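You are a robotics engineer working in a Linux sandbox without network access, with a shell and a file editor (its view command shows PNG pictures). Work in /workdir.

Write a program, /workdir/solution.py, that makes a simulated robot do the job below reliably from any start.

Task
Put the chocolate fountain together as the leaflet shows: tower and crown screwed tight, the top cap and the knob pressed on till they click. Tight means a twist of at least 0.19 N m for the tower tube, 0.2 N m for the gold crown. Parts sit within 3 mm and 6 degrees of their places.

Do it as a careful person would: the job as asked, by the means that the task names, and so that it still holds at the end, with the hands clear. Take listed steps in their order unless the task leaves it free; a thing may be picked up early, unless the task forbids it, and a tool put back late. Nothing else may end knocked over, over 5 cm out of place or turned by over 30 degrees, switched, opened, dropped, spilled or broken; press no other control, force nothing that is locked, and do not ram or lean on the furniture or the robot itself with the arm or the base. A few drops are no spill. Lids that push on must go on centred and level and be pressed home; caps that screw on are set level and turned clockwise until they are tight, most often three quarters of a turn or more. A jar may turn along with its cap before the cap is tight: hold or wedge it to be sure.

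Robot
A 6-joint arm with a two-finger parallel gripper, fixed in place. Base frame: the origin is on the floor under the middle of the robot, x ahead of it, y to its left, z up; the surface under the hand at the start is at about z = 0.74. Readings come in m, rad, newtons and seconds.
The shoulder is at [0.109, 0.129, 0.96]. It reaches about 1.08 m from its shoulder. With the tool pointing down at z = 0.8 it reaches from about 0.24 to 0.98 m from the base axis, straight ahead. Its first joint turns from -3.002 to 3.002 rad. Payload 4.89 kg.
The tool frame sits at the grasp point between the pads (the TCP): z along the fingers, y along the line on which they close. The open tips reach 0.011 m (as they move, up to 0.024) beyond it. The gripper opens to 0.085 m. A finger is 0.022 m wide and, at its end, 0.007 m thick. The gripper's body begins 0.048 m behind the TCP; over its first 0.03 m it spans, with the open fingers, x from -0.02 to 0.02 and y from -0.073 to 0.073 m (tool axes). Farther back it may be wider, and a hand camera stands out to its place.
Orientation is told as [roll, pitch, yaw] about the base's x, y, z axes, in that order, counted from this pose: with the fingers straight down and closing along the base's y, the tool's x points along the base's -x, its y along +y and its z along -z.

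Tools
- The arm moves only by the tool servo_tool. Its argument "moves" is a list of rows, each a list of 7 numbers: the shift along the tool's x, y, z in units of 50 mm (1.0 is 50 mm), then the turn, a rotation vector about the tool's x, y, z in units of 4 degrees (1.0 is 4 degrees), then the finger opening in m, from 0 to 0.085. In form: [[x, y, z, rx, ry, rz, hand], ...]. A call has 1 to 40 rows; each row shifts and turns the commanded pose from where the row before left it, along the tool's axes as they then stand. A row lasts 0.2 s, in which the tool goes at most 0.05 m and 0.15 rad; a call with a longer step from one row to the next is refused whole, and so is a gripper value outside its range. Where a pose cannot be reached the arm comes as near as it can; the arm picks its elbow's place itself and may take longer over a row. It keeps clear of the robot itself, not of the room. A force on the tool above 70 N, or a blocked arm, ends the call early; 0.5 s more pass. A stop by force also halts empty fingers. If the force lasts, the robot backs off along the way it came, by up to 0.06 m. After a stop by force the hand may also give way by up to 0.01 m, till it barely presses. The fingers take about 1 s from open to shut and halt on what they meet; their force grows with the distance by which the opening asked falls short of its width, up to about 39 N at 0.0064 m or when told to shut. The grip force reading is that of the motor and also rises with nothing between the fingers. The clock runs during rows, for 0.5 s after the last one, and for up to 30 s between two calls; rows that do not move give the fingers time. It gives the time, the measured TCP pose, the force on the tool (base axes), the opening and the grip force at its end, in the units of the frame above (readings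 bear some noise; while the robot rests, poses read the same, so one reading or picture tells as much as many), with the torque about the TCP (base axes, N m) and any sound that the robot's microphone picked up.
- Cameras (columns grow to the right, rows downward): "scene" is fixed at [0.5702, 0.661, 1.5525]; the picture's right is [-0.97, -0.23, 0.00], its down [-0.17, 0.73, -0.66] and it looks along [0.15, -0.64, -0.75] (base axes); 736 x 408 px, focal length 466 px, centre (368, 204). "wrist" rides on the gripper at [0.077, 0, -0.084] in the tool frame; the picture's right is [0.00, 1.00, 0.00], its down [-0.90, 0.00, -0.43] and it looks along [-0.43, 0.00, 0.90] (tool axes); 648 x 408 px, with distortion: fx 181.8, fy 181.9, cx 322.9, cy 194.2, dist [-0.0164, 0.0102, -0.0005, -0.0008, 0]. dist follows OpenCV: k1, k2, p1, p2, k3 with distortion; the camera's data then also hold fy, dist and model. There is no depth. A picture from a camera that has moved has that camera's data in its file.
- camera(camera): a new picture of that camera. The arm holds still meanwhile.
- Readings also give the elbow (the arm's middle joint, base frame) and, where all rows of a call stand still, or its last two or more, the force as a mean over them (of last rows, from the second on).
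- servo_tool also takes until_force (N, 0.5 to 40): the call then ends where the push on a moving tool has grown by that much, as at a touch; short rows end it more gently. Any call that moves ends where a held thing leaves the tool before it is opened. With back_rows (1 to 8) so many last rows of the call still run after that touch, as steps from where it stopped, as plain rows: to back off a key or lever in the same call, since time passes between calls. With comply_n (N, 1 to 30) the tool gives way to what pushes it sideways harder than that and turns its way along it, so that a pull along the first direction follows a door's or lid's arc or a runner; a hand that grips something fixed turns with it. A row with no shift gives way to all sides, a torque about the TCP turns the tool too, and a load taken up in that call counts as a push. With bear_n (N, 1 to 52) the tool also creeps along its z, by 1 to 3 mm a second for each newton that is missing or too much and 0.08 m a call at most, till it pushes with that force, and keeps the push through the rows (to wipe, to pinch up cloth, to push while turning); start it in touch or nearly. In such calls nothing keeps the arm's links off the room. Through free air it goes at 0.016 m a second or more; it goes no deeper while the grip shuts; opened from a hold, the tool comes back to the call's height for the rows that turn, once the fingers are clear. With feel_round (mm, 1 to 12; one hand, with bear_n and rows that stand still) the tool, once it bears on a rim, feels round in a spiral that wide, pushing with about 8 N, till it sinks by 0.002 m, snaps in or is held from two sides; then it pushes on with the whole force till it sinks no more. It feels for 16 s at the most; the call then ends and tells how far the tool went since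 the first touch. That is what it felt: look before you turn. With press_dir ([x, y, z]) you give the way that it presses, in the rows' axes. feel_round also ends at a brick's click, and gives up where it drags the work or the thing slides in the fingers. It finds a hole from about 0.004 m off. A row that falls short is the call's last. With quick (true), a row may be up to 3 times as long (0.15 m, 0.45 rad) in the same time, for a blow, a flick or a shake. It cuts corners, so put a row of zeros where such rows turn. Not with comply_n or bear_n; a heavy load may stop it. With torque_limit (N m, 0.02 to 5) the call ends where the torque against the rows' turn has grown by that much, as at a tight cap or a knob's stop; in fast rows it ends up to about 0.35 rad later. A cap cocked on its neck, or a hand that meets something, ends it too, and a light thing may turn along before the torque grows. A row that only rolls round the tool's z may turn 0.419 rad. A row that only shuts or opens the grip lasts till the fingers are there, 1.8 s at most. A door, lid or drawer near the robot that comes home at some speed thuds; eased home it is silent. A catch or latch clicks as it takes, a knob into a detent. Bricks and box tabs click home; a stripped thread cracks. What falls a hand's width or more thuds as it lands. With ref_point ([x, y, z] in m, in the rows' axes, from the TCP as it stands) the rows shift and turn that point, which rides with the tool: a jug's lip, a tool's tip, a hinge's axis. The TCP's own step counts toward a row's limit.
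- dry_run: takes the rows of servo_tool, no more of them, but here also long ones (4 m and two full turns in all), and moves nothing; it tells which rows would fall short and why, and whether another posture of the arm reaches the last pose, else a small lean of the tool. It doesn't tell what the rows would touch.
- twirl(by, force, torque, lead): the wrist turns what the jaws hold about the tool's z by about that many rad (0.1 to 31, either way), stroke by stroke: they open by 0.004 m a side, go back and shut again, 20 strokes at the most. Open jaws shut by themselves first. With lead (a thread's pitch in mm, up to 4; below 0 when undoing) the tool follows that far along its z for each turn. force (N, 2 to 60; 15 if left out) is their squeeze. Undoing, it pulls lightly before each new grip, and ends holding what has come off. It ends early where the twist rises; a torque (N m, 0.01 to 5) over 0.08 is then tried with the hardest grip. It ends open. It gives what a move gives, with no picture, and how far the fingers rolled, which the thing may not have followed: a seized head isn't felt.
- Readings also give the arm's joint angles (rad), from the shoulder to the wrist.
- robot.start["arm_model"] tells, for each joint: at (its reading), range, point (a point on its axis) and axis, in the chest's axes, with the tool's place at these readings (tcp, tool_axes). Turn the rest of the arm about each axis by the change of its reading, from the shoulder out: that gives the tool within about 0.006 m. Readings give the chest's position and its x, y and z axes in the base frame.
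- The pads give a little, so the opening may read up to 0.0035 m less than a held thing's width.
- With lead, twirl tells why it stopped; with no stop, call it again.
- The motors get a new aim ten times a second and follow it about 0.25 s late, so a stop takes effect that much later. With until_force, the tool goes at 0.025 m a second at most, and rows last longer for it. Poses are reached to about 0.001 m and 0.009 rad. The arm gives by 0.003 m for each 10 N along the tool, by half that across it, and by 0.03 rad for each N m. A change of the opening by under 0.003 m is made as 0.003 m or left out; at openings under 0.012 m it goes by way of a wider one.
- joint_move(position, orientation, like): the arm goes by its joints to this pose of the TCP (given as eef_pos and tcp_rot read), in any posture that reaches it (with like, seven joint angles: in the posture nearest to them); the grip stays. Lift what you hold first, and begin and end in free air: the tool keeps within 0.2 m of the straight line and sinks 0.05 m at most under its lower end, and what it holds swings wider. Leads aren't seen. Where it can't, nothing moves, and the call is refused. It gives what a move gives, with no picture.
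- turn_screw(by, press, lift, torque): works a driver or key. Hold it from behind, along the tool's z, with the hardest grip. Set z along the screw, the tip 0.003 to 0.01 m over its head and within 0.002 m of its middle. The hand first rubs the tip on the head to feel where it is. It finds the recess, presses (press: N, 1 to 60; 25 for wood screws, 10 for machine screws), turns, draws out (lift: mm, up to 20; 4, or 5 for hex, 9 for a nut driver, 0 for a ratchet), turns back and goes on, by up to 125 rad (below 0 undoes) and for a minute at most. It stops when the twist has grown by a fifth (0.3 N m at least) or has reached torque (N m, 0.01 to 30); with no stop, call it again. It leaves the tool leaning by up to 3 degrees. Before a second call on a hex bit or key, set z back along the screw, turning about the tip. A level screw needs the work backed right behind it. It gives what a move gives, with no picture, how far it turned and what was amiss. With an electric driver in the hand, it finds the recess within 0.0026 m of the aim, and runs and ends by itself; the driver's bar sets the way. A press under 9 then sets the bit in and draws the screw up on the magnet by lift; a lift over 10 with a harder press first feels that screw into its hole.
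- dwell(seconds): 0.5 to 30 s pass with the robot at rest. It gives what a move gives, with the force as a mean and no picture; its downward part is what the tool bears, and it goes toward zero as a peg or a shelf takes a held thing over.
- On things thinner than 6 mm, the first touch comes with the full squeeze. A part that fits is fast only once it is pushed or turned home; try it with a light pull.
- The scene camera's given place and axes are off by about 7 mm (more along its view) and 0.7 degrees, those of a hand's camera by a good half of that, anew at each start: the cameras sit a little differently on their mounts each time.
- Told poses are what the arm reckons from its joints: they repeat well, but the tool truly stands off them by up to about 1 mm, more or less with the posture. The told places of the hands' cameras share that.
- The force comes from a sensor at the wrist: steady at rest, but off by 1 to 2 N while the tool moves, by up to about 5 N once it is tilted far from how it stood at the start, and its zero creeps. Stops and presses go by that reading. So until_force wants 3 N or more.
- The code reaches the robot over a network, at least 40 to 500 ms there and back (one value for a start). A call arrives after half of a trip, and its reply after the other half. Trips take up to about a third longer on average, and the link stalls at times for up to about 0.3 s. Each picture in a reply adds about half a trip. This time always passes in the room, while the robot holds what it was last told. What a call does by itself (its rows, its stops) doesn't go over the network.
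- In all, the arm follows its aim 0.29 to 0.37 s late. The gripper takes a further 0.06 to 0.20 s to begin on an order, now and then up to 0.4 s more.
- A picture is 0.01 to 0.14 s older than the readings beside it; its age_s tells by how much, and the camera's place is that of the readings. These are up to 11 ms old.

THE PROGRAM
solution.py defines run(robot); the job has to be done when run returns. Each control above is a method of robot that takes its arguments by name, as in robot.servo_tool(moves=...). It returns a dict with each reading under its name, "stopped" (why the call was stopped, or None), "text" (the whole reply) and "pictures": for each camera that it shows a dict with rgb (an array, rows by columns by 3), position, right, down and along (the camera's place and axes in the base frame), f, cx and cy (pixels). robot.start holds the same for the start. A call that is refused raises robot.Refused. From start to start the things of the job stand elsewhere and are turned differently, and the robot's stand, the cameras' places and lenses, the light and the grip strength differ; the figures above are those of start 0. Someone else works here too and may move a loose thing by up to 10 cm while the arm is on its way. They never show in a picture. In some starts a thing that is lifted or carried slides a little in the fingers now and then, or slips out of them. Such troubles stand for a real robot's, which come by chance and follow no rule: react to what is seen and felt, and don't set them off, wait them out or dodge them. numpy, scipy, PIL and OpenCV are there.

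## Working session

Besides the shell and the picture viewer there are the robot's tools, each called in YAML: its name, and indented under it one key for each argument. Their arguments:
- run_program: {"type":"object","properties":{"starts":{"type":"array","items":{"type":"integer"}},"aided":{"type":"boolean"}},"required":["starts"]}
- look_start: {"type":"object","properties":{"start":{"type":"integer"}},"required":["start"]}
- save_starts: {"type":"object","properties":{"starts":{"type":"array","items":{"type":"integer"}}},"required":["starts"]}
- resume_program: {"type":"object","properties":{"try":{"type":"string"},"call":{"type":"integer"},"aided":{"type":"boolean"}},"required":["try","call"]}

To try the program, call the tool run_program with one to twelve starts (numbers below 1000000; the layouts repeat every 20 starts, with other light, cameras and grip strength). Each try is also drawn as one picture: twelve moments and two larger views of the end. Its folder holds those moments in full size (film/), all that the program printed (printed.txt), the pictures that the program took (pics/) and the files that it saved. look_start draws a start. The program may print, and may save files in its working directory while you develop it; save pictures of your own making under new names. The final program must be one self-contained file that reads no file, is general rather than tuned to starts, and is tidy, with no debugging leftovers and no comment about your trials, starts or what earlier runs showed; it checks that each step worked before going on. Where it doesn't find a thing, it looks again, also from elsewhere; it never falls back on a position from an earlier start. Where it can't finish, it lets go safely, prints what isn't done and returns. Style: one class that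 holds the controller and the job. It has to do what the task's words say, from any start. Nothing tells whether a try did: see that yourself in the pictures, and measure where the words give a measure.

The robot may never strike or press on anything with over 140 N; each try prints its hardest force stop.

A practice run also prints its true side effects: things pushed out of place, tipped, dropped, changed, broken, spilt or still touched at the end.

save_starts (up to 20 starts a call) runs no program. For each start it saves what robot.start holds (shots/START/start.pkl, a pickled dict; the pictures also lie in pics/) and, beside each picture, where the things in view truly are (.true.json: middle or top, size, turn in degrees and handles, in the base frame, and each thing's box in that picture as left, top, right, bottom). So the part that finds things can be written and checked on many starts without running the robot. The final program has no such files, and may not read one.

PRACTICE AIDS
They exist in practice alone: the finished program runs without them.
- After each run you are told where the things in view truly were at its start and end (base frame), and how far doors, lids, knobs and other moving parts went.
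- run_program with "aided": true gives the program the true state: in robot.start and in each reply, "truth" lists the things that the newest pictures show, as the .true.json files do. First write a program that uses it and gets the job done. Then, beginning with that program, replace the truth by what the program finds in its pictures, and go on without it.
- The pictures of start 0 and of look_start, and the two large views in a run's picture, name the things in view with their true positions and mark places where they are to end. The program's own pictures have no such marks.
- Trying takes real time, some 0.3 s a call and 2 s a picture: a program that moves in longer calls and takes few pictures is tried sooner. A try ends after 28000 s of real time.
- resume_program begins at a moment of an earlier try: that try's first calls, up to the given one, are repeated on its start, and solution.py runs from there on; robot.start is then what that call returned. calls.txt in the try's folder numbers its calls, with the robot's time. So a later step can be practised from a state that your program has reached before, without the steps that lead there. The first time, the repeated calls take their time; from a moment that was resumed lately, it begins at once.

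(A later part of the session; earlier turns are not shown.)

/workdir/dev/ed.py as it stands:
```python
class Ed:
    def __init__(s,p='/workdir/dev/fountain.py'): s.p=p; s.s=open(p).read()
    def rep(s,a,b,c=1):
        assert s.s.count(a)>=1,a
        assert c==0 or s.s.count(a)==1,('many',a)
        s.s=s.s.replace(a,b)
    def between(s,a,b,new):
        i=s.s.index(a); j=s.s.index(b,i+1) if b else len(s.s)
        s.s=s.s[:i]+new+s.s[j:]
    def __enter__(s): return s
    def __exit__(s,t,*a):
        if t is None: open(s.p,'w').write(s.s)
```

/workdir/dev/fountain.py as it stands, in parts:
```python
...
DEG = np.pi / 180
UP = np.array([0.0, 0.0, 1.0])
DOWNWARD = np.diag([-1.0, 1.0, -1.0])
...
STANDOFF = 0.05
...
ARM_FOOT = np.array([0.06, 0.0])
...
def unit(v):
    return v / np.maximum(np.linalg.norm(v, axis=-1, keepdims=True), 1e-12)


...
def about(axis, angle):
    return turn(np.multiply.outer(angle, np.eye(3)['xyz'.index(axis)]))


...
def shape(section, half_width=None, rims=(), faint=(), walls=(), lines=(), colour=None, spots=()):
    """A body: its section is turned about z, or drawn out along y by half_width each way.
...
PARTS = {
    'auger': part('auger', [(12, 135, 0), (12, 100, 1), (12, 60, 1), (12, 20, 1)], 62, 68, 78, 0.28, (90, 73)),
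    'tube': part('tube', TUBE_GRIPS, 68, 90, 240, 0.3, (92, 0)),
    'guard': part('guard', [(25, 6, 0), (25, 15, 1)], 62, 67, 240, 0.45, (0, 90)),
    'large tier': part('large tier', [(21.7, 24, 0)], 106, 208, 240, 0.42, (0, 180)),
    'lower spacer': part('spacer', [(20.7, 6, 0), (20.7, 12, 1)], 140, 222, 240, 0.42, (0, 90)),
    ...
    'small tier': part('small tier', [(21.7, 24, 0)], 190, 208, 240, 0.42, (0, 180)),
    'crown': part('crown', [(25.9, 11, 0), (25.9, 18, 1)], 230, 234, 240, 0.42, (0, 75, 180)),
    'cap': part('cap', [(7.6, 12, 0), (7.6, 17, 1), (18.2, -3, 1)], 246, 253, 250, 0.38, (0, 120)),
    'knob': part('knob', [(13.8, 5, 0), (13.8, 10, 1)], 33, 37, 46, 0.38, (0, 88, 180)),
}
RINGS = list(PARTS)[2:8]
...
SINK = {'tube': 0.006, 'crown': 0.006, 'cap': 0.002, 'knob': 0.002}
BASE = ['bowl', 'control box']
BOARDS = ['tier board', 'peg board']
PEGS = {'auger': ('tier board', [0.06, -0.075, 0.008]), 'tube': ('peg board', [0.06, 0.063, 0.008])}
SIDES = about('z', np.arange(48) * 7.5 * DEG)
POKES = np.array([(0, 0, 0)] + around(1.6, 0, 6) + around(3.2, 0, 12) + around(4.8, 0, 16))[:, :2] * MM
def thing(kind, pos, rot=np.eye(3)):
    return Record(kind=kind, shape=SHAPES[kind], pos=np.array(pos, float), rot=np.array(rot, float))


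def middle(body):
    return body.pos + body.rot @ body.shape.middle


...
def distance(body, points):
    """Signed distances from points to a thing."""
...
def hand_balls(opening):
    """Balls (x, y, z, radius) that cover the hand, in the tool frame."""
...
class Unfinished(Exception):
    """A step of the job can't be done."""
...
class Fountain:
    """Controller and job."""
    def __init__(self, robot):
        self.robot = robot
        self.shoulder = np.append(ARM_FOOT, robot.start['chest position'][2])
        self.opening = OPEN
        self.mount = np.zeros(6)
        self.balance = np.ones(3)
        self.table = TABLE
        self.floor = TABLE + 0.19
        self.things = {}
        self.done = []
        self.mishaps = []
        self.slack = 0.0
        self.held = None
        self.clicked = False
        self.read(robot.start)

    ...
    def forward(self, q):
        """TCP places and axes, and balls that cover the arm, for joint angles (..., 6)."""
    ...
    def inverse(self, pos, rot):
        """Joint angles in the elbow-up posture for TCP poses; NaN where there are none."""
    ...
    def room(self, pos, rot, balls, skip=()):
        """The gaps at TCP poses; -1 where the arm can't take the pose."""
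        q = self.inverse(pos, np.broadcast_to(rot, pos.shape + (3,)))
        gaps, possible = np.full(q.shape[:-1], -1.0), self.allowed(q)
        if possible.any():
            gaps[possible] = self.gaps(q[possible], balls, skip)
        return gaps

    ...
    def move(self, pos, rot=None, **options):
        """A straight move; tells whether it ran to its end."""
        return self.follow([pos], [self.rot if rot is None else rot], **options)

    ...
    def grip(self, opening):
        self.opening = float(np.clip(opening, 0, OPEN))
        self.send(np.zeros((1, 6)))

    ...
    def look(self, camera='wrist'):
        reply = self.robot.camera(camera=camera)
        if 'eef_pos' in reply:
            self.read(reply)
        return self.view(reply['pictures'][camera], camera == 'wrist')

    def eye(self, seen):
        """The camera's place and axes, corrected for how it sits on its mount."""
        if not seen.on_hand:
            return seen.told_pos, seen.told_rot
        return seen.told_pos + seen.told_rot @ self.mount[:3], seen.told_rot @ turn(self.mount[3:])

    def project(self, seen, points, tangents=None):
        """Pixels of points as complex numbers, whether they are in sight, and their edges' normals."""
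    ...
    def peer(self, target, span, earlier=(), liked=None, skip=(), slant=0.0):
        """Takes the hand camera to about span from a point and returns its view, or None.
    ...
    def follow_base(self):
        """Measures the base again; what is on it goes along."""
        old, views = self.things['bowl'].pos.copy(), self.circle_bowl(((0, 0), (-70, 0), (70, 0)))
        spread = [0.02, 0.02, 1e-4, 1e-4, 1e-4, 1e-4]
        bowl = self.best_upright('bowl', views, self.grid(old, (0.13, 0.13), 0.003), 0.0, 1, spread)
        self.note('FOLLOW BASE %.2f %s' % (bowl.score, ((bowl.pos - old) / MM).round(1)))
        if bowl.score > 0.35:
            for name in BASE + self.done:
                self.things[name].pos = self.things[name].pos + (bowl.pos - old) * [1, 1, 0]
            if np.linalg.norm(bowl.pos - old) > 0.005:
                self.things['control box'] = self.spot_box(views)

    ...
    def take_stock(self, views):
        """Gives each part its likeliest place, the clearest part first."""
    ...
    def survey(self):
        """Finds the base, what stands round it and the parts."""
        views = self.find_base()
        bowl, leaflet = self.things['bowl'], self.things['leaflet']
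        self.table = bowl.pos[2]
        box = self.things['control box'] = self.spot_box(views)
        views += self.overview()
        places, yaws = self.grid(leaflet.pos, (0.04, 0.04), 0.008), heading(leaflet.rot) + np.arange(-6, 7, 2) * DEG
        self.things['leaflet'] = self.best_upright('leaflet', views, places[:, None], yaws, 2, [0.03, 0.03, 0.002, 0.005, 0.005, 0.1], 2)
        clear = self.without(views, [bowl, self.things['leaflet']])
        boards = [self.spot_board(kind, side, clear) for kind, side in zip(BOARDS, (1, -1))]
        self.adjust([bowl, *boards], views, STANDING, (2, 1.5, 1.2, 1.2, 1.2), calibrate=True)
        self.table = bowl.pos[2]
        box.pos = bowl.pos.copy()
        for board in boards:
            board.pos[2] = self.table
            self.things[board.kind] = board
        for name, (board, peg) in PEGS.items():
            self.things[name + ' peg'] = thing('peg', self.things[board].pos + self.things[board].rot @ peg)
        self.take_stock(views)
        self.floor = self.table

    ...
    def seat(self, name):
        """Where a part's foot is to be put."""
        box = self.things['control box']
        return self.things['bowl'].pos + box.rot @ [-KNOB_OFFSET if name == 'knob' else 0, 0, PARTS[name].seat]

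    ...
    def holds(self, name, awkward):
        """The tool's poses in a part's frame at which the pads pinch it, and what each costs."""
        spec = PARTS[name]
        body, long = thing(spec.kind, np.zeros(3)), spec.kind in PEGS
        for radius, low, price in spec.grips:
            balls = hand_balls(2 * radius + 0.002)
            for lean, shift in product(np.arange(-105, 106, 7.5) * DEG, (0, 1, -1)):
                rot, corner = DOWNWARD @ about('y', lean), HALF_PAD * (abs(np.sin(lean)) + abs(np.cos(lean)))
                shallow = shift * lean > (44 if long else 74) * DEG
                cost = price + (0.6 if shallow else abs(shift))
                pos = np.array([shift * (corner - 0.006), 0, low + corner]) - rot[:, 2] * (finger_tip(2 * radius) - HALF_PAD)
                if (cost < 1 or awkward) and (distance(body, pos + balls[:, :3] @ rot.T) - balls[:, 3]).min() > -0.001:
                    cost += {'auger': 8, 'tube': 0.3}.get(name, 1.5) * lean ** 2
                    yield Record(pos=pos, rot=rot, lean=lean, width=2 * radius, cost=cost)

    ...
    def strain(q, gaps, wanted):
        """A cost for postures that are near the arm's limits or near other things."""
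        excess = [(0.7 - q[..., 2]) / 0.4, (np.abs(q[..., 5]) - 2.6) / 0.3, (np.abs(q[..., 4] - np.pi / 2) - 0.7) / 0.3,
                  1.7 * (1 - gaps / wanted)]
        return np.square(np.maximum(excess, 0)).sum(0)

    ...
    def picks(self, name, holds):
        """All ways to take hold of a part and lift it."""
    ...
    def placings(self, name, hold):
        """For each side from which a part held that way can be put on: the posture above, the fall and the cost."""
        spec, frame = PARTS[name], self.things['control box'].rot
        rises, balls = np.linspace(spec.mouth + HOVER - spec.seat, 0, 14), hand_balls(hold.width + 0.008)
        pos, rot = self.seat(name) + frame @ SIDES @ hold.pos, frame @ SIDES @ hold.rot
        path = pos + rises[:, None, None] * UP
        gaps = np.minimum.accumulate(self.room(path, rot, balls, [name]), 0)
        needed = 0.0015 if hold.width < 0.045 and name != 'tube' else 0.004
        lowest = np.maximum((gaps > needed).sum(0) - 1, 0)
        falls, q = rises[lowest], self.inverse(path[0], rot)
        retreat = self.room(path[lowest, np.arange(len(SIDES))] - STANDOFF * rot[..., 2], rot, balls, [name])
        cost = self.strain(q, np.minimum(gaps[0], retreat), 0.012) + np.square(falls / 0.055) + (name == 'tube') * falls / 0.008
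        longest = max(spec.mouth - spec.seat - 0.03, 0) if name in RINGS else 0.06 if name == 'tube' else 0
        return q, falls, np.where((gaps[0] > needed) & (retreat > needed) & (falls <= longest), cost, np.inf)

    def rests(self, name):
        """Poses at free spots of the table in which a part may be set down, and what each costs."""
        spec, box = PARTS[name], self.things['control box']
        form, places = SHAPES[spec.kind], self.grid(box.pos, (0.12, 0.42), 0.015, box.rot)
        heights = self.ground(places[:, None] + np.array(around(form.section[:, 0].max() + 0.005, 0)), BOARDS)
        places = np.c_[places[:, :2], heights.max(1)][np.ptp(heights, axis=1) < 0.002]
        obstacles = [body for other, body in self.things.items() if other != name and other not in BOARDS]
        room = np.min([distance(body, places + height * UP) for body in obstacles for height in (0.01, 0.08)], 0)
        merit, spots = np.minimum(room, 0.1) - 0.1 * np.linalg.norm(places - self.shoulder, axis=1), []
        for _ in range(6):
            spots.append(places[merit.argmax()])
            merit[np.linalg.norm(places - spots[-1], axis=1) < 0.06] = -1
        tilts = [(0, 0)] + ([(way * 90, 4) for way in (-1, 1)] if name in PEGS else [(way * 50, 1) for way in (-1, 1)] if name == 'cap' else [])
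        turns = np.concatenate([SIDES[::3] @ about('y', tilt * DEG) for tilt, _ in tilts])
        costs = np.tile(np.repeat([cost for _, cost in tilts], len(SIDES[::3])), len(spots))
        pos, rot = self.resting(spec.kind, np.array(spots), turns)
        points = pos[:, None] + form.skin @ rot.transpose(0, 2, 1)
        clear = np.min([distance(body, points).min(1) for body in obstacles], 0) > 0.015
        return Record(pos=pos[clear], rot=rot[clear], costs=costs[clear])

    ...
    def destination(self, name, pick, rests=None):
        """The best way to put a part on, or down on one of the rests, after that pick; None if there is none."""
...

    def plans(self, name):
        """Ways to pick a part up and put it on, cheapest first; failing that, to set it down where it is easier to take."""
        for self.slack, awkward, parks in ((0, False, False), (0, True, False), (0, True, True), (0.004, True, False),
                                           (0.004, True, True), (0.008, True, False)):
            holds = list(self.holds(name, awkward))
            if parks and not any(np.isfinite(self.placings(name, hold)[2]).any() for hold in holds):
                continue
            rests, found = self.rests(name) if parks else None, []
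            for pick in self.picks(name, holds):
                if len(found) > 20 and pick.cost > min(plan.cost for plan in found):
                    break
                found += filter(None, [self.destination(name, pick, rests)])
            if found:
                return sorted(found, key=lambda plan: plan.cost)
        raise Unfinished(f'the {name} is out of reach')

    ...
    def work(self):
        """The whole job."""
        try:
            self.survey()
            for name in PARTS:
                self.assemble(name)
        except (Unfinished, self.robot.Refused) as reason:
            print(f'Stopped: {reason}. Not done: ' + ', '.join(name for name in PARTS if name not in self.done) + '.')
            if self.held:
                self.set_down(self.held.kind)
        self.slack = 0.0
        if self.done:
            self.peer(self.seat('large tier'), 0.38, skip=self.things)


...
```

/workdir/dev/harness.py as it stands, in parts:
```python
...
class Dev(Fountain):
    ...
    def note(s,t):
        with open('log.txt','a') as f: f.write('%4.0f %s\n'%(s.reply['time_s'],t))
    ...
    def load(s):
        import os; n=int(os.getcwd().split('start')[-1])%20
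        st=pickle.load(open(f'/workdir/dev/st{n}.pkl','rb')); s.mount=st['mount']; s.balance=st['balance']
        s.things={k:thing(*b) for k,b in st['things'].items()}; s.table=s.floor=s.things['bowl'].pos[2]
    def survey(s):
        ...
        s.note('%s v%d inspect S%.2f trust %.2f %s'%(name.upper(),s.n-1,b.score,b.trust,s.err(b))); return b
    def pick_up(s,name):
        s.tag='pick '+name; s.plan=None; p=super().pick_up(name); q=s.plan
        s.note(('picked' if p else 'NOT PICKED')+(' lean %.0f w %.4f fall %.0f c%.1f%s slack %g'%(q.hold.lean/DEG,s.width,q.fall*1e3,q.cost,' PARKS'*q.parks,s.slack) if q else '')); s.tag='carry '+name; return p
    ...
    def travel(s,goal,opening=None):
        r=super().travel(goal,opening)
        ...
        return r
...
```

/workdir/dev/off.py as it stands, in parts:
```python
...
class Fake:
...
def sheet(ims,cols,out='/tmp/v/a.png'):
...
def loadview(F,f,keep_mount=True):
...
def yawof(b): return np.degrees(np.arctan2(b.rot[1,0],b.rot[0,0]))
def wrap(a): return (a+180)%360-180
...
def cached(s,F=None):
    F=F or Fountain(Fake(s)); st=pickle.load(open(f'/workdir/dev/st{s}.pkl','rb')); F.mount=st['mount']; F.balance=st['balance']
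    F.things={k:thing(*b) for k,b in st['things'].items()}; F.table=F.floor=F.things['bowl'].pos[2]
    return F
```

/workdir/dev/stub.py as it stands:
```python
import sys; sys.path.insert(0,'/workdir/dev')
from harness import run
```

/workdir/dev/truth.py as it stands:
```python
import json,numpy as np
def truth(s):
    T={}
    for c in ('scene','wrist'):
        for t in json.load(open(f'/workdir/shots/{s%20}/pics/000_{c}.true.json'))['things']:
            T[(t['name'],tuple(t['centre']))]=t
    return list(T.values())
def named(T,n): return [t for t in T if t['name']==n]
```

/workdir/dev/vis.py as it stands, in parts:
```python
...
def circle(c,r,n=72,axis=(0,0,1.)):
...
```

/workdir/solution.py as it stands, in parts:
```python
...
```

```bash
cd /workdir && cp dev/stub.py solution.py && PYTHONPATH=dev python3 - <<'EOF'
from ed import Ed
with Ed() as e:
    e.rep("[(25.9, 11, 0), (25.9, 18, 1)]","[(25.9, 11, 0), (25.9, 18, 1), (22.3, -10, 2)]")
    e.rep("[(13.8, 5, 0), (13.8, 10, 1)]","[(13.8, 5, 0), (13.8, 10, 1), (13.8, -15, 2)]")
    e.rep("SIDES = about(","""EDGES = {'leaflet': [0.141, 0, 0.26], 'bowl': [0.089, 0, 0.092]}
SIDES = about(""")
    e.rep("product(np.arange(-105, 106, 7.5) * DEG, (0, 1, -1))","product(np.arange(-20, 21) * 7.5 * DEG, (0, 1, -1))")
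    e.rep("cost = price + (0.6 if shallow else abs(shift))","cost = price + (0.6 if shallow else abs(shift)) + (abs(lean) > 110 * DEG)")
    e.rep("""        longest = max(spec.mouth - spec.seat - 0.03, 0) if name in RINGS else 0.06 if name == 'tube' else 0
""","""        longest = np.clip(spec.mouth - spec.seat - 0.03, 0, 0.12 if self.slack and name in RINGS else 0.06)
""")
    e.rep("""        tilts = [(0, 0)] + ([(way * 90, 4) for way in (-1, 1)] if name in PEGS else [(way * 50, 1) for way in (-1, 1)] if name == 'cap' else [])
""","""        tilts = [(0, 0)] + ([] if 'tier' in name else [(-50, 1), (50, 1)] if name == 'cap' else [(-90, 4), (90, 4)])
""")
    e.between("    def plans(self, name):","    def pick_up(",'''    def options(self, name, awkward, parks):
        """Ways to pick a part up and put it on, or with parks to set it down elsewhere; the cheapest first."""
        holds = list(self.holds(name, awkward))
        if parks and not any(np.isfinite(self.placings(name, hold)[2]).any() for hold in holds):
            return []
        rests, found = self.rests(name) if parks else None, []
        for pick in self.picks(name, holds):
            if len(found) > 20 and pick.cost > min(plan.cost for plan in found):
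                break
            found += filter(None, [self.destination(name, pick, rests)])
        return sorted(found, key=lambda plan: plan.cost)

    def plans(self, name):
        """The ways to handle a part that ask least: at once, by way of the table, after making room, or with less margin."""
        for self.slack in (0, 0.004, 0.008):
            found = self.options(name, False, False) or self.options(name, True, False) or self.options(name, True, True)
            if not found and not self.slack and self.make_room(name):
                found = self.options(name, True, False) or self.options(name, True, True)
            if found:
                return found
        raise Unfinished(f'the {name} is out of reach')

    # ------------------------------------------------------------------ making room

    def group(self, name):
        """The names of the things that move with the leaflet or the bowl."""
        return BASE + self.done if name == 'bowl' else [name]

    def displace(self, name, shift):
        for member in self.group(name):
            self.things[member].pos = self.things[member].pos + shift

    def slides(self, name, shift):
        """Whether the leaflet or the bowl can go along a shift without meeting anything."""
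        bodies = [self.things[member] for member in self.group(name)]
        points = np.vstack([body.pos + body.shape.skin @ body.rot.T for body in self.things.values()
                            if not any(body is member for member in bodies)])
        swept = points - np.linspace(0.1, 1, 20)[:, None, None] * shift
        return all(distance(body, swept).min() > min(0.01, distance(body, points).min() - 0.002) for body in bodies)

    def tow(self, name, shift):
        """Pinches the top edge of the leaflet or the bowl and slides it over the table; tells whether that worked."""
        body, opening = self.things[name], 0.028
        frames = np.repeat(body.rot @ (SIDES if name == 'bowl' else SIDES[:1]), 2, 0)
        pos = body.pos + frames @ EDGES[name]
        rot = frames @ about('y', 28 * DEG) @ about('z', np.resize([90, -90], len(frames)) * DEG) @ DOWNWARD
        back = STANDOFF * rot[..., 2]
        path = np.array([pos - back, pos, pos + shift / 2, pos + shift, pos + shift - back])
        gaps, q = self.room(path, rot, hand_balls(opening), [name]).min(0), self.inverse(path[0], rot)
        cost = np.where(gaps > 0.003, self.strain(q, gaps, 0.015) + np.abs(rot[..., 0] @ unit(shift)), np.inf)
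        best = cost.argmin()
        if not np.isfinite(cost[best]) or not self.travel(q[best], opening):
            return False
        if self.move(pos[best], rot[best], until_force=5):
            self.grip(0)
            if 0.0015 < self.width < 0.012:
                self.move(self.pos + shift, until_force=20)
        moved = (self.pos - pos[best]) * [1, 1, 0]
        self.note('TOW %s by %s of %s w %.4f F %s' % (name, moved.round(3), shift.round(3), self.width, self.force))
        self.displace(name, moved)
        self.grip(opening)
        self.move(self.pos - back[best], step=0.02)
        if name == 'bowl':
            self.follow_base()
        return np.linalg.norm(moved - shift) < 0.01

    def make_room(self, name):
        """Slides the leaflet aside, or draws the base a little nearer, if that brings a part and its place within reach."""
        leaflet, bowl = self.things['leaflet'], self.things['bowl']
        asides = [self.homes['leaflet'] + offset * leaflet.rot[:, 1] - leaflet.pos for offset in (0.12, -0.12, 0.22, -0.22)]
        nearer = (self.homes['bowl'] + 0.043 * unit((self.shoulder - self.homes['bowl']) * [1, 1, 0]) - bowl.pos) * [1, 1, 0]
        choices = [{'leaflet': aside} for aside in asides] + [{'bowl': nearer}]
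        for shifts in choices + [{'leaflet': aside, 'bowl': nearer} for aside in asides]:
            if all(np.linalg.norm(shift) > 0.01 and self.slides(other, shift) for other, shift in shifts.items()):
                for other, shift in shifts.items():
                    self.displace(other, shift)
                helps = self.options(name, True, False)
                for other, shift in shifts.items():
                    self.displace(other, -shift)
                if helps:
                    return all(self.tow(other, shift) for other, shift in shifts.items())
        return False

    # ------------------------------------------------------------------ taking and leaving

''')
    e.rep("""            for name in BASE + self.done:
                self.things[name].pos = self.things[name].pos + (bowl.pos - old) * [1, 1, 0]
""","""            self.displace('bowl', (bowl.pos - old) * [1, 1, 0])
""")
    e.rep("""        self.take_stock(views)
""","""        self.homes = {name: self.things[name].pos.copy() for name in EDGES}
        self.take_stock(views)
""")
    e.rep("""        self.things = {}
""","""        self.things = {}
        self.homes = {}
""")
    e.rep("""        if self.done:
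            self.peer(""","""        if self.homes:
            back = self.homes['leaflet'] - self.things['leaflet'].pos
            if np.linalg.norm(back) > 0.01 and not (self.slides('leaflet', back) and self.tow('leaflet', back)):
                print('The leaflet is not back in its place.')
            self.peer(""")
with Ed('/workdir/dev/off.py') as e:
    e.rep("F.table=F.floor=F.things['bowl'].pos[2]\n    return F","F.table=F.floor=F.things['bowl'].pos[2]; F.homes={n:F.things[n].pos.copy() for n in EDGES}\n    return F")
with Ed('/workdir/dev/harness.py') as e:
    e.rep("s.table=s.floor=s.things['bowl'].pos[2]","s.table=s.floor=s.things['bowl'].pos[2]; s.homes={n:s.things[n].pos.copy() for n in EDGES}")
EOF
cat > dev/mix.py <<'EOF'
# offline planning on robot geometry of layout i with parts of layout j
import sys; sys.path.insert(0,'/workdir/dev')
from off import *
def mixed(i,j):
    F=cached(i); G=cached(j); a=F.things['control box']; b=G.things['control box']; R=a.rot@b.rot.T
    for k,t in G.things.items():
        if k not in BASE: F.things[k]=thing(t.kind,a.pos+R@(t.pos-b.pos),R@t.rot)
    F.homes={n:F.things[n].pos.copy() for n in EDGES}
    return F
def plan_all(F,verbose=False):
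    out=[]
    def tow(n,s): out.append('TOW %s %s'%(n,s.round(2))); F.displace(n,s); return True
    F.tow=tow
    for n,sp in PARTS.items():
        far=np.linalg.norm(middle(F.things[n])[:2]-ARM_FOOT); t=time.time()
        try:
            P=F.plans(n); p=P[0]
            if verbose or p.parks or F.slack or p.fall>0.03 or p.cost>6 or len(P)<5:
                out.append('%s(%.2f) %d/%.0f/%.0f c%.1f n%d'%(n,far,round(p.hold.lean/DEG),(p.opening-p.hold.width)*1e3,p.fall*1e3,p.cost,len(P))+(' PARK' if p.parks else '')+(' SLACK%g'%F.slack if F.slack else ''))
        except Unfinished: out.append('%s(%.2f) NONE'%(n,far))
        if time.time()-t>15: out.append('[%.0fs]'%(time.time()-t))
        F.slack=0; F.things[n]=thing(sp.kind,F.seat(n)-SINK.get(n,0)*UP); F.done.append(n)
    return ' | '.join(out)
if __name__=='__main__':
    for w in sys.argv[1:]:
        i,j=map(int,w.split(',')); t=time.time(); print(w,plan_all(mixed(i,j),len(sys.argv)==2),'(%.0f)'%(time.time()-t),flush=True)
EOF
python3 dev/mix.py 11,11
```

```text
11,11 auger(0.81) 0/26/0 c0.3 n21 | tube(0.59) -60/16/0 c3.1 n22 | guard(0.92) -15/26/0 c1.0 n21 PARK | large tier(0.88) -30/26/0 c0.9 n171 | lower spacer(0.75) 30/26/0 c1.0 n21 | middle tier(0.68) -7/26/0 c0.8 n260 | upper spacer(0.86) -7/26/0 c0.6 n38 | small tier(1.03) NONE | crown(0.75) 7/26/0 c0.5 n36 | cap(0.77) -7/26/0 c0.5 n102 | knob(0.78) NONE | [153s] (166)
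```

```bash
cd /workdir && cat > /tmp/t44.py <<'EOF'
import sys; sys.path.insert(0,'/workdir/dev')
from off import *
F=cached(11)
for n in list(PARTS)[:7]: F.things[n]=thing(PARTS[n].kind,F.seat(n)-SINK.get(n,0)*UP); F.done.append(n)
L=F.things['leaflet']
for o in (0.12,-0.12,0.22,-0.22,-0.3):
    s=o*L.rot[:,1]; F.displace('leaflet',s); t=time.time(); n=len(F.options('small tier',True,False)); F.displace('leaflet',-s)
    print(s.round(2),F.slides('leaflet',s),n,round(time.time()-t,1))
for n in list(PARTS)[7:10]: F.things[n]=thing(PARTS[n].kind,F.seat(n)-SINK.get(n,0)*UP); F.done.append(n)
u=unit((F.shoulder-F.things['bowl'].pos)*[1,1,0])
for d in (0.03,0.043,0.06,0.08):
  for o in (0,-0.22,0.22):
    s=d*u; F.displace('bowl',s); F.displace('leaflet',o*L.rot[:,1]); t=time.time(); P=F.options('knob',True,False); F.displace('bowl',-s); F.displace('leaflet',-o*L.rot[:,1])
    print(d,o,F.slides('bowl',s),len(P),P and (round(P[0].cost,1),round(P[0].hold.lean/DEG)),round(time.time()-t,1))
for k in BOARDS+['leaflet']: print(k,distance(F.things['bowl'],F.things[k].pos+F.things[k].shape.skin@F.things[k].rot.T).min())
EOF
python3 /tmp/t44.py
```

```text
[ 0.01 -0.12  0.  ] True 0 0.1
[-0.01  0.12 -0.  ] True 0 0.1
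[ 0.01 -0.22  0.  ] True 0 0.1
[-0.01  0.22 -0.  ] True 0 0.1
[-0.02  0.3  -0.  ] True 20 0.2
0.03 0 True 0 [] 10.1
0.03 -0.22 True 0 [] 9.8
0.03 0.22 True 0 [] 10.4
0.043 0 True 0 [] 10.7
0.043 -0.22 True 0 [] 10.6
0.043 0.22 True 0 [] 11.0
0.06 0 True 0 [] 11.2
0.06 -0.22 True 0 [] 10.7
0.06 0.22 True 21 (np.float64(4.5), 52) 10.5
0.08 0 True 21 (np.float64(1.1), 7) 6.2
0.08 -0.22 True 21 (np.float64(1.1), 7) 6.0
0.08 0.22 True 21 (np.float64(1.1), 7) 6.2
tier board 0.06850000470876694
peg board 0.058500003069639206
leaflet 0.10466602407403236
```

```bash
cd /workdir && PYTHONPATH=dev python3 - <<'EOF'
from ed import Ed
with Ed() as e:
    e.between("    def make_room(self, name):","    # ------------------------------------------------------------------ taking and leaving",'''    def make_room(self, name):
        """Slides the leaflet aside, or draws the base nearer, if that brings a part and its place within reach."""
        ways = {'leaflet': self.things['leaflet'].rot[:, 1], 'bowl': unit((self.shoulder - self.homes['bowl']) * [1, 1, 0])}
        asides = [{'leaflet': offset} for offset in (0.15, -0.15, 0.3, -0.3)]
        nearer = [{'bowl': offset} for offset in (0.04, 0.08, 0.11)]
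        for offsets in asides + nearer + [{**a, **b} for b, a in product(nearer, asides)]:
            shifts = {other: self.homes[other] + offset * ways[other] - self.things[other].pos for other, offset in offsets.items()}
            if all(np.linalg.norm(shift) > 0.01 and self.slides(other, shift) for other, shift in shifts.items()):
                for other, shift in shifts.items():
                    self.displace(other, shift)
                helps = self.options(name, False, False)
                for other, shift in shifts.items():
                    self.displace(other, -shift)
                if helps:
                    return all(self.tow(other, shift) for other, shift in shifts.items())
        return False

    def put_back(self):
        """Returns the base and the leaflet to where they stood."""
        for name, home in reversed(self.homes.items()):
            shift = (home - self.things[name].pos) * [1, 1, 0]
            if np.linalg.norm(shift) > 0.02 and not (self.slides(name, shift) and self.tow(name, shift)):
                print(f'The {name} is not back in its place.')

''')
    e.between("        if self.homes:\n","\n\ndef run","""        self.put_back()
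        if self.done:
            self.peer(self.seat('large tier'), 0.38, skip=self.things)
""")
EOF
python3 dev/mix.py 11,11; (python3 dev/mix.py 11,0 11,1 11,2 11,3 11,4 11,5 11,6 11,7 11,8 > /tmp/m1.txt &  python3 dev/mix.py 11,9 11,10 11,12 11,13 11,14 11,15 11,16 11,17 11,18 11,19 > /tmp/m2.txt; wait); cat /tmp/m1.txt /tmp/m2.txt
```

```text
11,11 auger(0.81) 0/26/0 c0.3 n21 | tube(0.59) -60/16/0 c3.1 n22 | guard(0.92) -15/26/0 c1.0 n21 PARK | large tier(0.88) -30/26/0 c0.9 n171 | lower spacer(0.75) 30/26/0 c1.0 n21 | middle tier(0.68) -7/26/0 c0.8 n260 | upper spacer(0.86) -7/26/0 c0.6 n38 | TOW leaflet [-0.02  0.3  -0.  ] | small tier(1.03) -52/26/0 c3.6 n20 | crown(0.75) 7/26/0 c0.5 n36 | cap(0.77) -7/26/0 c0.5 n102 | TOW bowl [-0.08  0.02  0.  ] | knob(0.78) 7/26/0 c1.1 n21 | [33s] (44)
11,0 tube(0.69) 75/16/29 c9.0 n2 | guard(0.93) -15/26/0 c1.7 n21 PARK | TOW leaflet [ 0.    0.15 -0.  ] | TOW bowl [-0.08  0.02  0.  ] | [27s] (39)
11,1 guard(0.88) 60/26/15 c6.7 n6 | small tier(1.07) NONE | TOW bowl [-0.08  0.02  0.  ] | [28s] (43)
11,2 guard(0.89) 68/26/15 c7.9 n1 | TOW leaflet [-0.02  0.15  0.  ] | small tier(1.04) NONE | TOW bowl [-0.08  0.02  0.  ] | [35s] (49)
11,3 guard(0.93) 52/26/44 c4.1 n2 | small tier(1.07) NONE | TOW bowl [-0.08  0.02  0.  ] | [38s] (50)
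11,4 guard(0.92) -7/26/0 c1.0 n21 PARK | TOW leaflet [ 0.    0.15 -0.  ] | TOW leaflet [ 0.    0.15 -0.  ] | TOW bowl [-0.08  0.02  0.  ] | [26s] (40)
11,5 TOW leaflet [-0.01  0.15  0.  ] | TOW bowl [-0.08  0.02  0.  ] | [31s] (41)
11,6 guard(0.92) -7/26/0 c1.2 n21 PARK | TOW leaflet [-0.02  0.3   0.  ] | TOW bowl [-0.08  0.02  0.  ] | [29s] (39)
11,7 TOW leaflet [-0.02  0.15  0.  ] | TOW bowl [-0.04  0.01  0.  ] | small tier(1.06) NONE | TOW bowl [-0.04  0.01  0.  ] | [33s] (44)
11,8 TOW leaflet [-0.01  0.15 -0.  ] | TOW leaflet [-0.01  0.15 -0.  ] | TOW bowl [-0.08  0.02  0.  ] | [36s] (45)
11,9 TOW leaflet [ 0.02  0.15 -0.  ] | small tier(1.08) -60/26/0 c5.1 n2 | TOW bowl [-0.08  0.02  0.  ] | [29s] (38)
11,10 TOW bowl [-0.08  0.02  0.  ] | [33s] (45)
11,12 guard(0.90) -7/26/0 c1.0 n71 PARK | TOW leaflet [ 0.    0.15 -0.  ] | small tier(1.03) -45/26/0 c3.2 n4 | TOW bowl [-0.08  0.02  0.  ] | [38s] (57)
11,13 TOW leaflet [0.01 0.15 0.  ] | small tier(1.13) NONE | TOW bowl [-0.08  0.02  0.  ] | [26s] (39)
11,14 tube(0.95) -105/26/0 c6.6 n345 PARK | guard(0.93) 52/26/44 c3.5 n4 | TOW leaflet [ 0.01  0.15 -0.  ] | knob(0.87) NONE | [57s] (67)
11,15 small tier(1.09) NONE | knob(0.74) NONE | [75s] (83)
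11,16 guard(0.95) -15/26/0 c1.6 n21 PARK | small tier(1.04) NONE | TOW bowl [-0.08  0.02  0.  ] | [35s] (46)
11,17 guard(0.92) -7/26/0 c1.0 n21 PARK | large tier(0.92) 22/26/34 c1.4 n44 | TOW leaflet [-0.    0.15 -0.  ] | small tier(1.11) NONE | TOW bowl [-0.08  0.02  0.  ] | [31s] (44)
11,18 guard(0.91) -7/26/0 c0.9 n31 PARK | TOW leaflet [-0.01  0.15 -0.  ] | TOW bowl [-0.08  0.02  0.  ] | [26s] (38)
11,19 TOW leaflet [-0.    0.15 -0.  ] | small tier(1.09) NONE | TOW bowl [-0.08  0.02  0.  ] | [23s] (30)
```

```bash
cd /workdir && python3 -c "
import random; random.seed(1)
print(' '.join('%d,%d'%(random.choice([k for k in range(20) if k!=11]),random.randrange(20)) for _ in range(90)))" > /tmp/pairs.txt; nohup python3 dev/mix.py $(cat /tmp/pairs.txt) > /tmp/m3.txt 2>&1 &
sleep 1; echo started
```

```text
started
```

run_program:
  starts: [11,31]
  aided: true

```text
start 11: the program ran to its end; ended at 708 s after 353 calls; force stops 0; side effects: none; picture: runs/031_start11/film.png
truly, at the start (base frame, m): fountain base middle [0.876, -0.253, 0.789], turned 92.0 degrees; auger middle [0.751, -0.427, 0.837], turned 89.0 degrees; pierced guard ring middle [0.874, -0.428, 0.761], turned 71.0 degrees; large fountain tier middle [0.698, -0.605, 0.762], turned -123.0 degrees; black spacer middle [0.692, -0.399, 0.756], turned 172.0 degrees; middle fountain tier middle [0.74, 0.005, 0.765], turned 91.0 degrees; black spacer middle [0.919, 0.049, 0.759], turned 78.0 degrees; small fountain tier middle [0.938, -0.532, 0.764], turned 3.0 degrees; tower tube middle [0.639, -0.113, 0.76], turned 2.0 degrees; gold crown middle [0.806, -0.095, 0.761], turned 84.0 degrees; white top cap middle [0.831, -0.014, 0.761], turned 62.0 degrees; red knob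 middle [0.83, 0.103, 0.749], turned -35.0 degrees; fountain leaflet middle [0.531, -0.253, 0.873], turned 94.0 degrees
truly, at the end (base frame, m): fountain base middle [0.876, -0.253, 0.789], turned 92.0 degrees; large fountain tier middle [0.846, -0.253, 0.863], turned -101.0 degrees; middle fountain tier middle [0.846, -0.254, 0.905], turned 16.0 degrees; small fountain tier middle [0.846, -0.254, 0.947], turned 2.0 degrees; gold crown middle [0.846, -0.254, 0.977], turned -64.0 degrees; white top cap middle [0.846, -0.254, 0.997], turned 48.0 degrees; red knob middle [0.83, 0.103, 0.749], turned -35.0 degrees; blue peg board middle [0.81, -0.024, 0.752], turned 90.0 degrees; blue tier board middle [0.809, -0.503, 0.751], turned 89.0 degrees; fountain leaflet middle [0.545, 0.069, 0.873], turned 100.0 degrees
Stopped: the knob is out of reach. Not done: knob.
The leaflet is not back in its place.
done 10 t 707.5

start 31: the program ran to its end; ended at 815 s after 416 calls; force stops 0; side effects: none; picture: runs/031_start31/film.png
truly, at the start (base frame, m): fountain base middle [0.876, -0.253, 0.789], turned 92.0 degrees; auger middle [0.751, -0.427, 0.837], turned 89.0 degrees; pierced guard ring middle [0.874, -0.428, 0.761], turned 71.0 degrees; large fountain tier middle [0.698, -0.605, 0.762], turned -123.0 degrees; black spacer middle [0.692, -0.399, 0.756], turned 172.0 degrees; middle fountain tier middle [0.74, 0.005, 0.765], turned 91.0 degrees; black spacer middle [0.919, 0.049, 0.759], turned 78.0 degrees; small fountain tier middle [0.938, -0.532, 0.764], turned 3.0 degrees; tower tube middle [0.639, -0.113, 0.76], turned 2.0 degrees; gold crown middle [0.806, -0.095, 0.761], turned 84.0 degrees; white top cap middle [0.831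, -0.014, 0.761], turned 62.0 degrees; red knob middle [0.83, 0.103, 0.749], turned -35.0 degrees; blue peg board middle [0.81, -0.024, 0.752], turned 90.0 degrees; fountain leaflet middle [0.531, -0.253, 0.873], turned 94.0 degrees
truly, at the end (base frame, m): fountain base middle [0.876, -0.253, 0.789], turned 92.0 degrees; pierced guard ring middle [0.847, -0.254, 0.815], turned 79.0 degrees; large fountain tier middle [0.847, -0.253, 0.863], turned -97.0 degrees; middle fountain tier middle [0.846, -0.254, 0.905], turned 25.0 degrees; small fountain tier middle [0.846, -0.254, 0.947], turned 4.0 degrees; gold crown middle [0.846, -0.254, 0.977], turned -49.0 degrees; white top cap middle [0.846, -0.254, 0.997], turned 49.0 degrees; red knob middle [0.83, 0.103, 0.749], turned -35.0 degrees; blue peg board middle [0.81, -0.024, 0.752], turned 90.0 degrees; blue tier board middle [0.809, -0.503, 0.751], turned 89.0 degrees
slipped large tier
slipped crown
Stopped: the knob is out of reach. Not done: knob.
The leaflet is not back in its place.
done 10 t 814.9
```

```bash
cd /workdir && python3 dev/scan.py 031; cat /tmp/m3.txt | awk 'NF>2' | cut -c1-200; wc -l /tmp/m3.txt; pgrep -f mix.py
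```

```text
== 031_start11
 233 picked lean 15 w 0.0500 fall 0 c0.7 PARKS slack 0 guard
 233 PARK guard
 462 TOW leaflet by [-0.022  0.299 -0.   ] of [-0.02   0.299 -0.001] w 0.0030 F [-0.5  0.   0. ]
 474 > pick small tier p[0.9175, -0.5315, 0.82] F[-0.5, 2.0, -1.4] w0.0696 ['the upper arm leant on something, up to 80 N', 'hardest press of base, trunk or arm so far: 7
 476 NOT PICKED lean 52 w 0.0696 fall 0 c4.0 slack 0
 483 > pick small tier p[0.901, -0.5406, 0.8155] F[-0.1, 2.2, -1.3] w0.0692 ['the upper arm leant on something, up to 76 N', 'hardest press of base, trunk or arm so far: 
 610 screwed True by 3.1 crown
 701 TOW leaflet by [-0.  0. -0.] of [ 0.022 -0.299  0.   ] w 0.0000 F [-0.5  1.8 -0.1]
== 031_start31
 214 screwed True by 3.9 tube
 240 picked lean -7 w 0.0500 fall 0 c0.8 PARKS slack 0 guard
 240 PARK guard
 312 > pick large tier p[0.6903, -0.6088, 0.8446] F[0.5, -0.1, -1.5] w0.0248 ['stopped in row 4: the held thing left the tool; the commanded pose is now the measured one'
 312 SLIPPED large tier at [159. 348.  72.]
 372 kept 0.53 err [ 0.  -0.2  1.7] tilt 0.7/0 slid 0.49 x0.94 err [-0.2 -1.1 -1.6] tilt 2.7/0 lower spacer
 480 TOW leaflet by [-0.019  0.299 -0.   ] of [-0.02   0.299 -0.001] w 0.0028 F [-0.1 -0.4 -0.6]
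 492 > pick small tier p[0.9169, -0.5328, 0.823] F[0.0, -0.4, -0.5] w0.07 ['the upper arm leant on something, up to 82 N', 'hardest press of base, trunk or arm so far: 81
 493 NOT PICKED lean 52 w 0.0700 fall 0 c3.7 slack 0
 543 > carry crown p[0.8253, -0.1622, 1.0004] F[0.4, -0.4, -0.4] w0.0144 ['heard: thud', 'hardest press of base, trunk or arm so far: 81 N', 'stops so far: 1', 'stopped i
 543 SLIPPED crown at [ 18. -91. 239.]
 587 CROWN v78 inspect S0.81 trust 1.92 err [-0.3  0.1  1.8] tilt 178.8/180
 609 picked lean -112 w 0.0436 fall 0 c14.4 PARKS slack 0 crown
 609 PARK crown
 612 kept 0.65 err [-2.2  4.3  1.6] tilt 91.7/89 slid 0.69 x0.98 err [-2.8  5.7  1.5] tilt 83.3/89 crown
 624 CROWN v82 inspect S0.60 trust 1.44 err [-1.3  2.4  1.1] tilt 88.1/81
 643 kept 0.38 err [-1.8 -0.4 -2.2] tilt 0.1/5 slid 0.71 x0.82 err [ 0.5 -0.4  1.2] tilt 5.0/5 crown
 720 screwed True by 3.9 crown
 762 pin 0.44 [ 0.3 -0.2 -1.6]
 809 TOW leaflet by [ 0.  0. -0.] of [ 0.019 -0.299  0.   ] w 0.0000 F [-0.2 -0.4 -0.4]
4,18 tube(0.94) -98/26/29 c7.6 n24 (10)
13,18 tube(0.98) -98/26/43 c11.4 n4 (9)
19,18 tube(0.99) 98/16/43 c14.9 n4 (8)
16,11 tube(0.99) -98/16/29 c9.5 n10 (8)
14,11 tube(1.04) -82/9/43 c13.5 n4 (7)
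2,2 tube(0.92) -90/26/29 c7.8 n23 (10)
5,11 tube(1.00) -98/16/43 c11.2 n10 (8)
90 /tmp/m3.txt
```

```bash
cd /workdir && grep -n -A8 'TOW leaflet by \[-0.02' runs/031_start11/log.txt | cut -c1-420; head -3 runs/031_start11/log.txt | cut -c1-100; cat > /tmp/t45.py <<'EOF'
import sys; sys.path.insert(0,'/workdir/dev')
from off import *
for d in ('031_start11','031_start31'):
  F=Fountain(Fake(11))
  for f in sorted(glob.glob('/workdir/runs/%s/v*.pkl'%d))[14:]:
    D=pickle.load(open(f,'rb')); T=[t for t in D['truth'] or [] if 'leaf' in t['name']]
    if T and (D['time']>400 or f.endswith('014.pkl')):
        L=thing(*D['things']['leaflet']); print(f[-8:],D['time'],T[0]['centre'],T[0]['yaw'],T[0]['tilt'],middle(L).round(3),round(wrap(yawof(L)-90),1))
EOF
python3 /tmp/t45.py | awk '{k=$3 $4 $5 $6} k!=p{print} {p=k}'
```

```text
54: 462 TOW leaflet by [-0.022  0.299 -0.   ] of [-0.02   0.299 -0.001] w 0.0030 F [-0.5  0.   0. ]
55- 470 standoff 0.65 of 0.69
56- 474 > pick small tier p[0.9175, -0.5315, 0.82] F[-0.5, 2.0, -1.4] w0.0696 ['the upper arm leant on something, up to 80 N', 'hardest press of base, trunk or arm so far: 79 N', 'stops so far: 1', 'stopped in row 2: the arm was blocked (upper arm on something outside); the commanded pose is now the measured']
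57- 476 NOT PICKED lean 52 w 0.0696 fall 0 c4.0 slack 0
58- 479 SMALL TIER v59 inspect S0.67 trust 1.60 err [ 0.2  0.6 -0.6] tilt 9.1/9
59- 482 standoff 0.65 of 0.67
60- 483 > pick small tier p[0.901, -0.5406, 0.8155] F[-0.1, 2.2, -1.3] w0.0692 ['the upper arm leant on something, up to 76 N', 'hardest press of base, trunk or arm so far: 79 N', 'stops so far: 2', 'stopped in row 2: the arm was blocked (upper arm on something outside); the commanded pose is now the measured']
61- 491 picked lean 68 w 0.0433 fall 0 c5.8 slack 0
62- 495 kept 0.78 err [ 0.6  0.6 -0.5] tilt 0.4/1 slid 0.78 x0.99 err [ 0.6  0.6 -0.4] tilt 0.4/1
   0 scene bowl 0.79 leaflet 0.75
  33 SURVEY table 0.7401 mount [-2.  -2.4  5.1 -6.8  2.6  2.9] auger 0.57 err [ 0.   0.8 -0.4] tilt 
  67 AUGER v15 inspect S0.56 trust 2.00 err [-0.1  0.8 -0.8] tilt 0.0/0
v014.pkl 65.7 [0.531, -0.253, 0.873] 94.0 0 [ 0.529 -0.252  0.875] 93.9
v062.pkl 504.1 [0.545, 0.069, 0.873] 100.0 0 [0.507 0.047 0.875] 93.9
v014.pkl 68.1 [0.531, -0.253, 0.873] 94.0 0 [ 0.529 -0.253  0.875] 93.7
v063.pkl 522.1 [0.545, 0.065, 0.873] 99.0 0 [0.51  0.047 0.875] 93.7
v078.pkl 587.1 [0.553, 0.135, 0.873] 104.0 0 [0.51  0.047 0.875] 93.7
v087.pkl 727.6 [0.528, 0.265, 0.873] 110.0 0 [0.51  0.047 0.875] 93.7
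```

View /workdir/runs/031_start11/film.png

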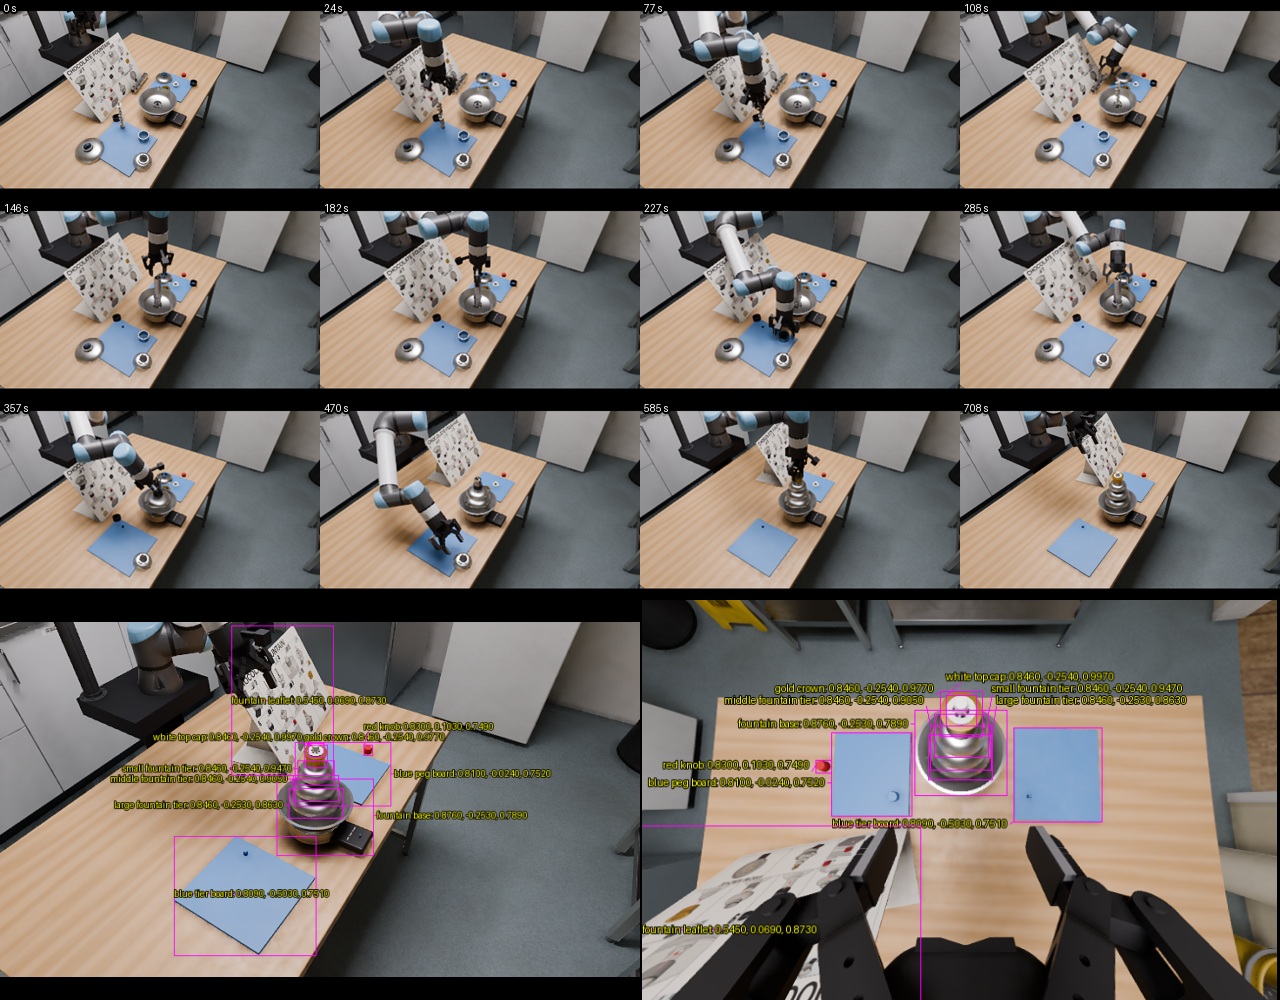

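```bash
cd /workdir && cat > solution.py <<'EOF'
import sys; sys.path.insert(0,'/workdir/dev')
from harness import *
def run(robot):
    F=Dev(robot); F.load()
    for q in ([0.5,1.15,0.5,1.65,1.57,0],[0.2,1.0,0.9,1.9,1.57,0],[-0.4,0.9,1.0,1.9,1.57,0],[0.75,1.2,0.4,2.2,1.57,0]):
        print(F.travel(np.array(q,float))); F.look('scene')
EOF
```

```text
(no output)
```

run_program:
  starts: [0]
  aided: true

```text
start 0: the program ran to its end; ended at 17 s after 8 calls; force stops 0; side effects: none; picture: runs/032_start0/film.png
truly, at the start (base frame, m): fountain base middle [0.774, -0.048, 0.789], turned -90.0 degrees; auger middle [0.85, 0.145, 0.837], turned -86.0 degrees; pierced guard ring middle [0.778, 0.14, 0.761], turned -86.0 degrees; large fountain tier middle [0.851, 0.307, 0.764], turned -27.0 degrees; black spacer middle [0.704, 0.126, 0.759], turned -111.0 degrees; middle fountain tier middle [0.853, -0.378, 0.764], turned 61.0 degrees; black spacer middle [0.689, -0.178, 0.757], turned 92.0 degrees; small fountain tier middle [0.711, 0.251, 0.765], turned -86.0 degrees; tower tube middle [0.902, -0.195, 0.765], turned 56.0 degrees; gold crown middle [0.778, -0.214, 0.761], turned -90.0 degrees; white top cap middle [0.743, -0.334, 0.761], turned -4.0 degrees; red knob middle [0.716, -0.403, 0.749], turned -166.0 degrees; blue peg board middle [0.79, -0.276, 0.752], turned -90.0 degrees; blue tier board middle [0.785, 0.216, 0.751], turned -86.0 degrees
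truly, at the end (base frame, m): fountain base middle [0.774, -0.048, 0.789], turned -90.0 degrees; auger middle [0.85, 0.145, 0.837], turned -86.0 degrees; pierced guard ring middle [0.778, 0.14, 0.761], turned -86.0 degrees; large fountain tier middle [0.851, 0.307, 0.764], turned -27.0 degrees; black spacer middle [0.704, 0.126, 0.759], turned -111.0 degrees; middle fountain tier middle [0.853, -0.378, 0.764], turned 61.0 degrees; black spacer middle [0.689, -0.178, 0.757], turned 92.0 degrees; small fountain tier middle [0.711, 0.251, 0.765], turned -86.0 degrees; tower tube middle [0.902, -0.195, 0.765], turned 56.0 degrees; gold crown middle [0.778, -0.214, 0.761], turned -90.0 degrees; white top cap middle [0.743, -0.334, 0.761], turned -4.0 degrees; red knob middle [0.716, -0.403, 0.749], turned -166.0 degrees
True
True
True
True
```

```bash
cd /workdir && cp dev/stub.py solution.py && cat > /tmp/t46.py <<'EOF'
import sys; sys.path.insert(0,'/workdir/dev')
from off import *
F=Fountain(Fake(0)); ims=[]
for f in sorted(glob.glob('/workdir/runs/032_start0/v*.pkl')):
    v=loadview(F,f); im=cv2.imread(f[:-3]+'png'); arm=F.forward(v.D['joints']); eye,R=F.eye(v)
    for c,r in zip(arm.centres,arm.radii):
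        l=(c-eye)@R; p=F.project(v,c[None])[0][0]
        cv2.circle(im,(int(p.real),int(p.imag)),int(v.lens[0,0]*r*np.linalg.norm(l)**.5/l[2]**1.5),(0,255,0),1,cv2.LINE_AA)
    ims.append(im)
sheet(ims,2)
EOF
ls runs | tail -2; python3 /tmp/t46.py
```

```text
031_start31
032_start0
```

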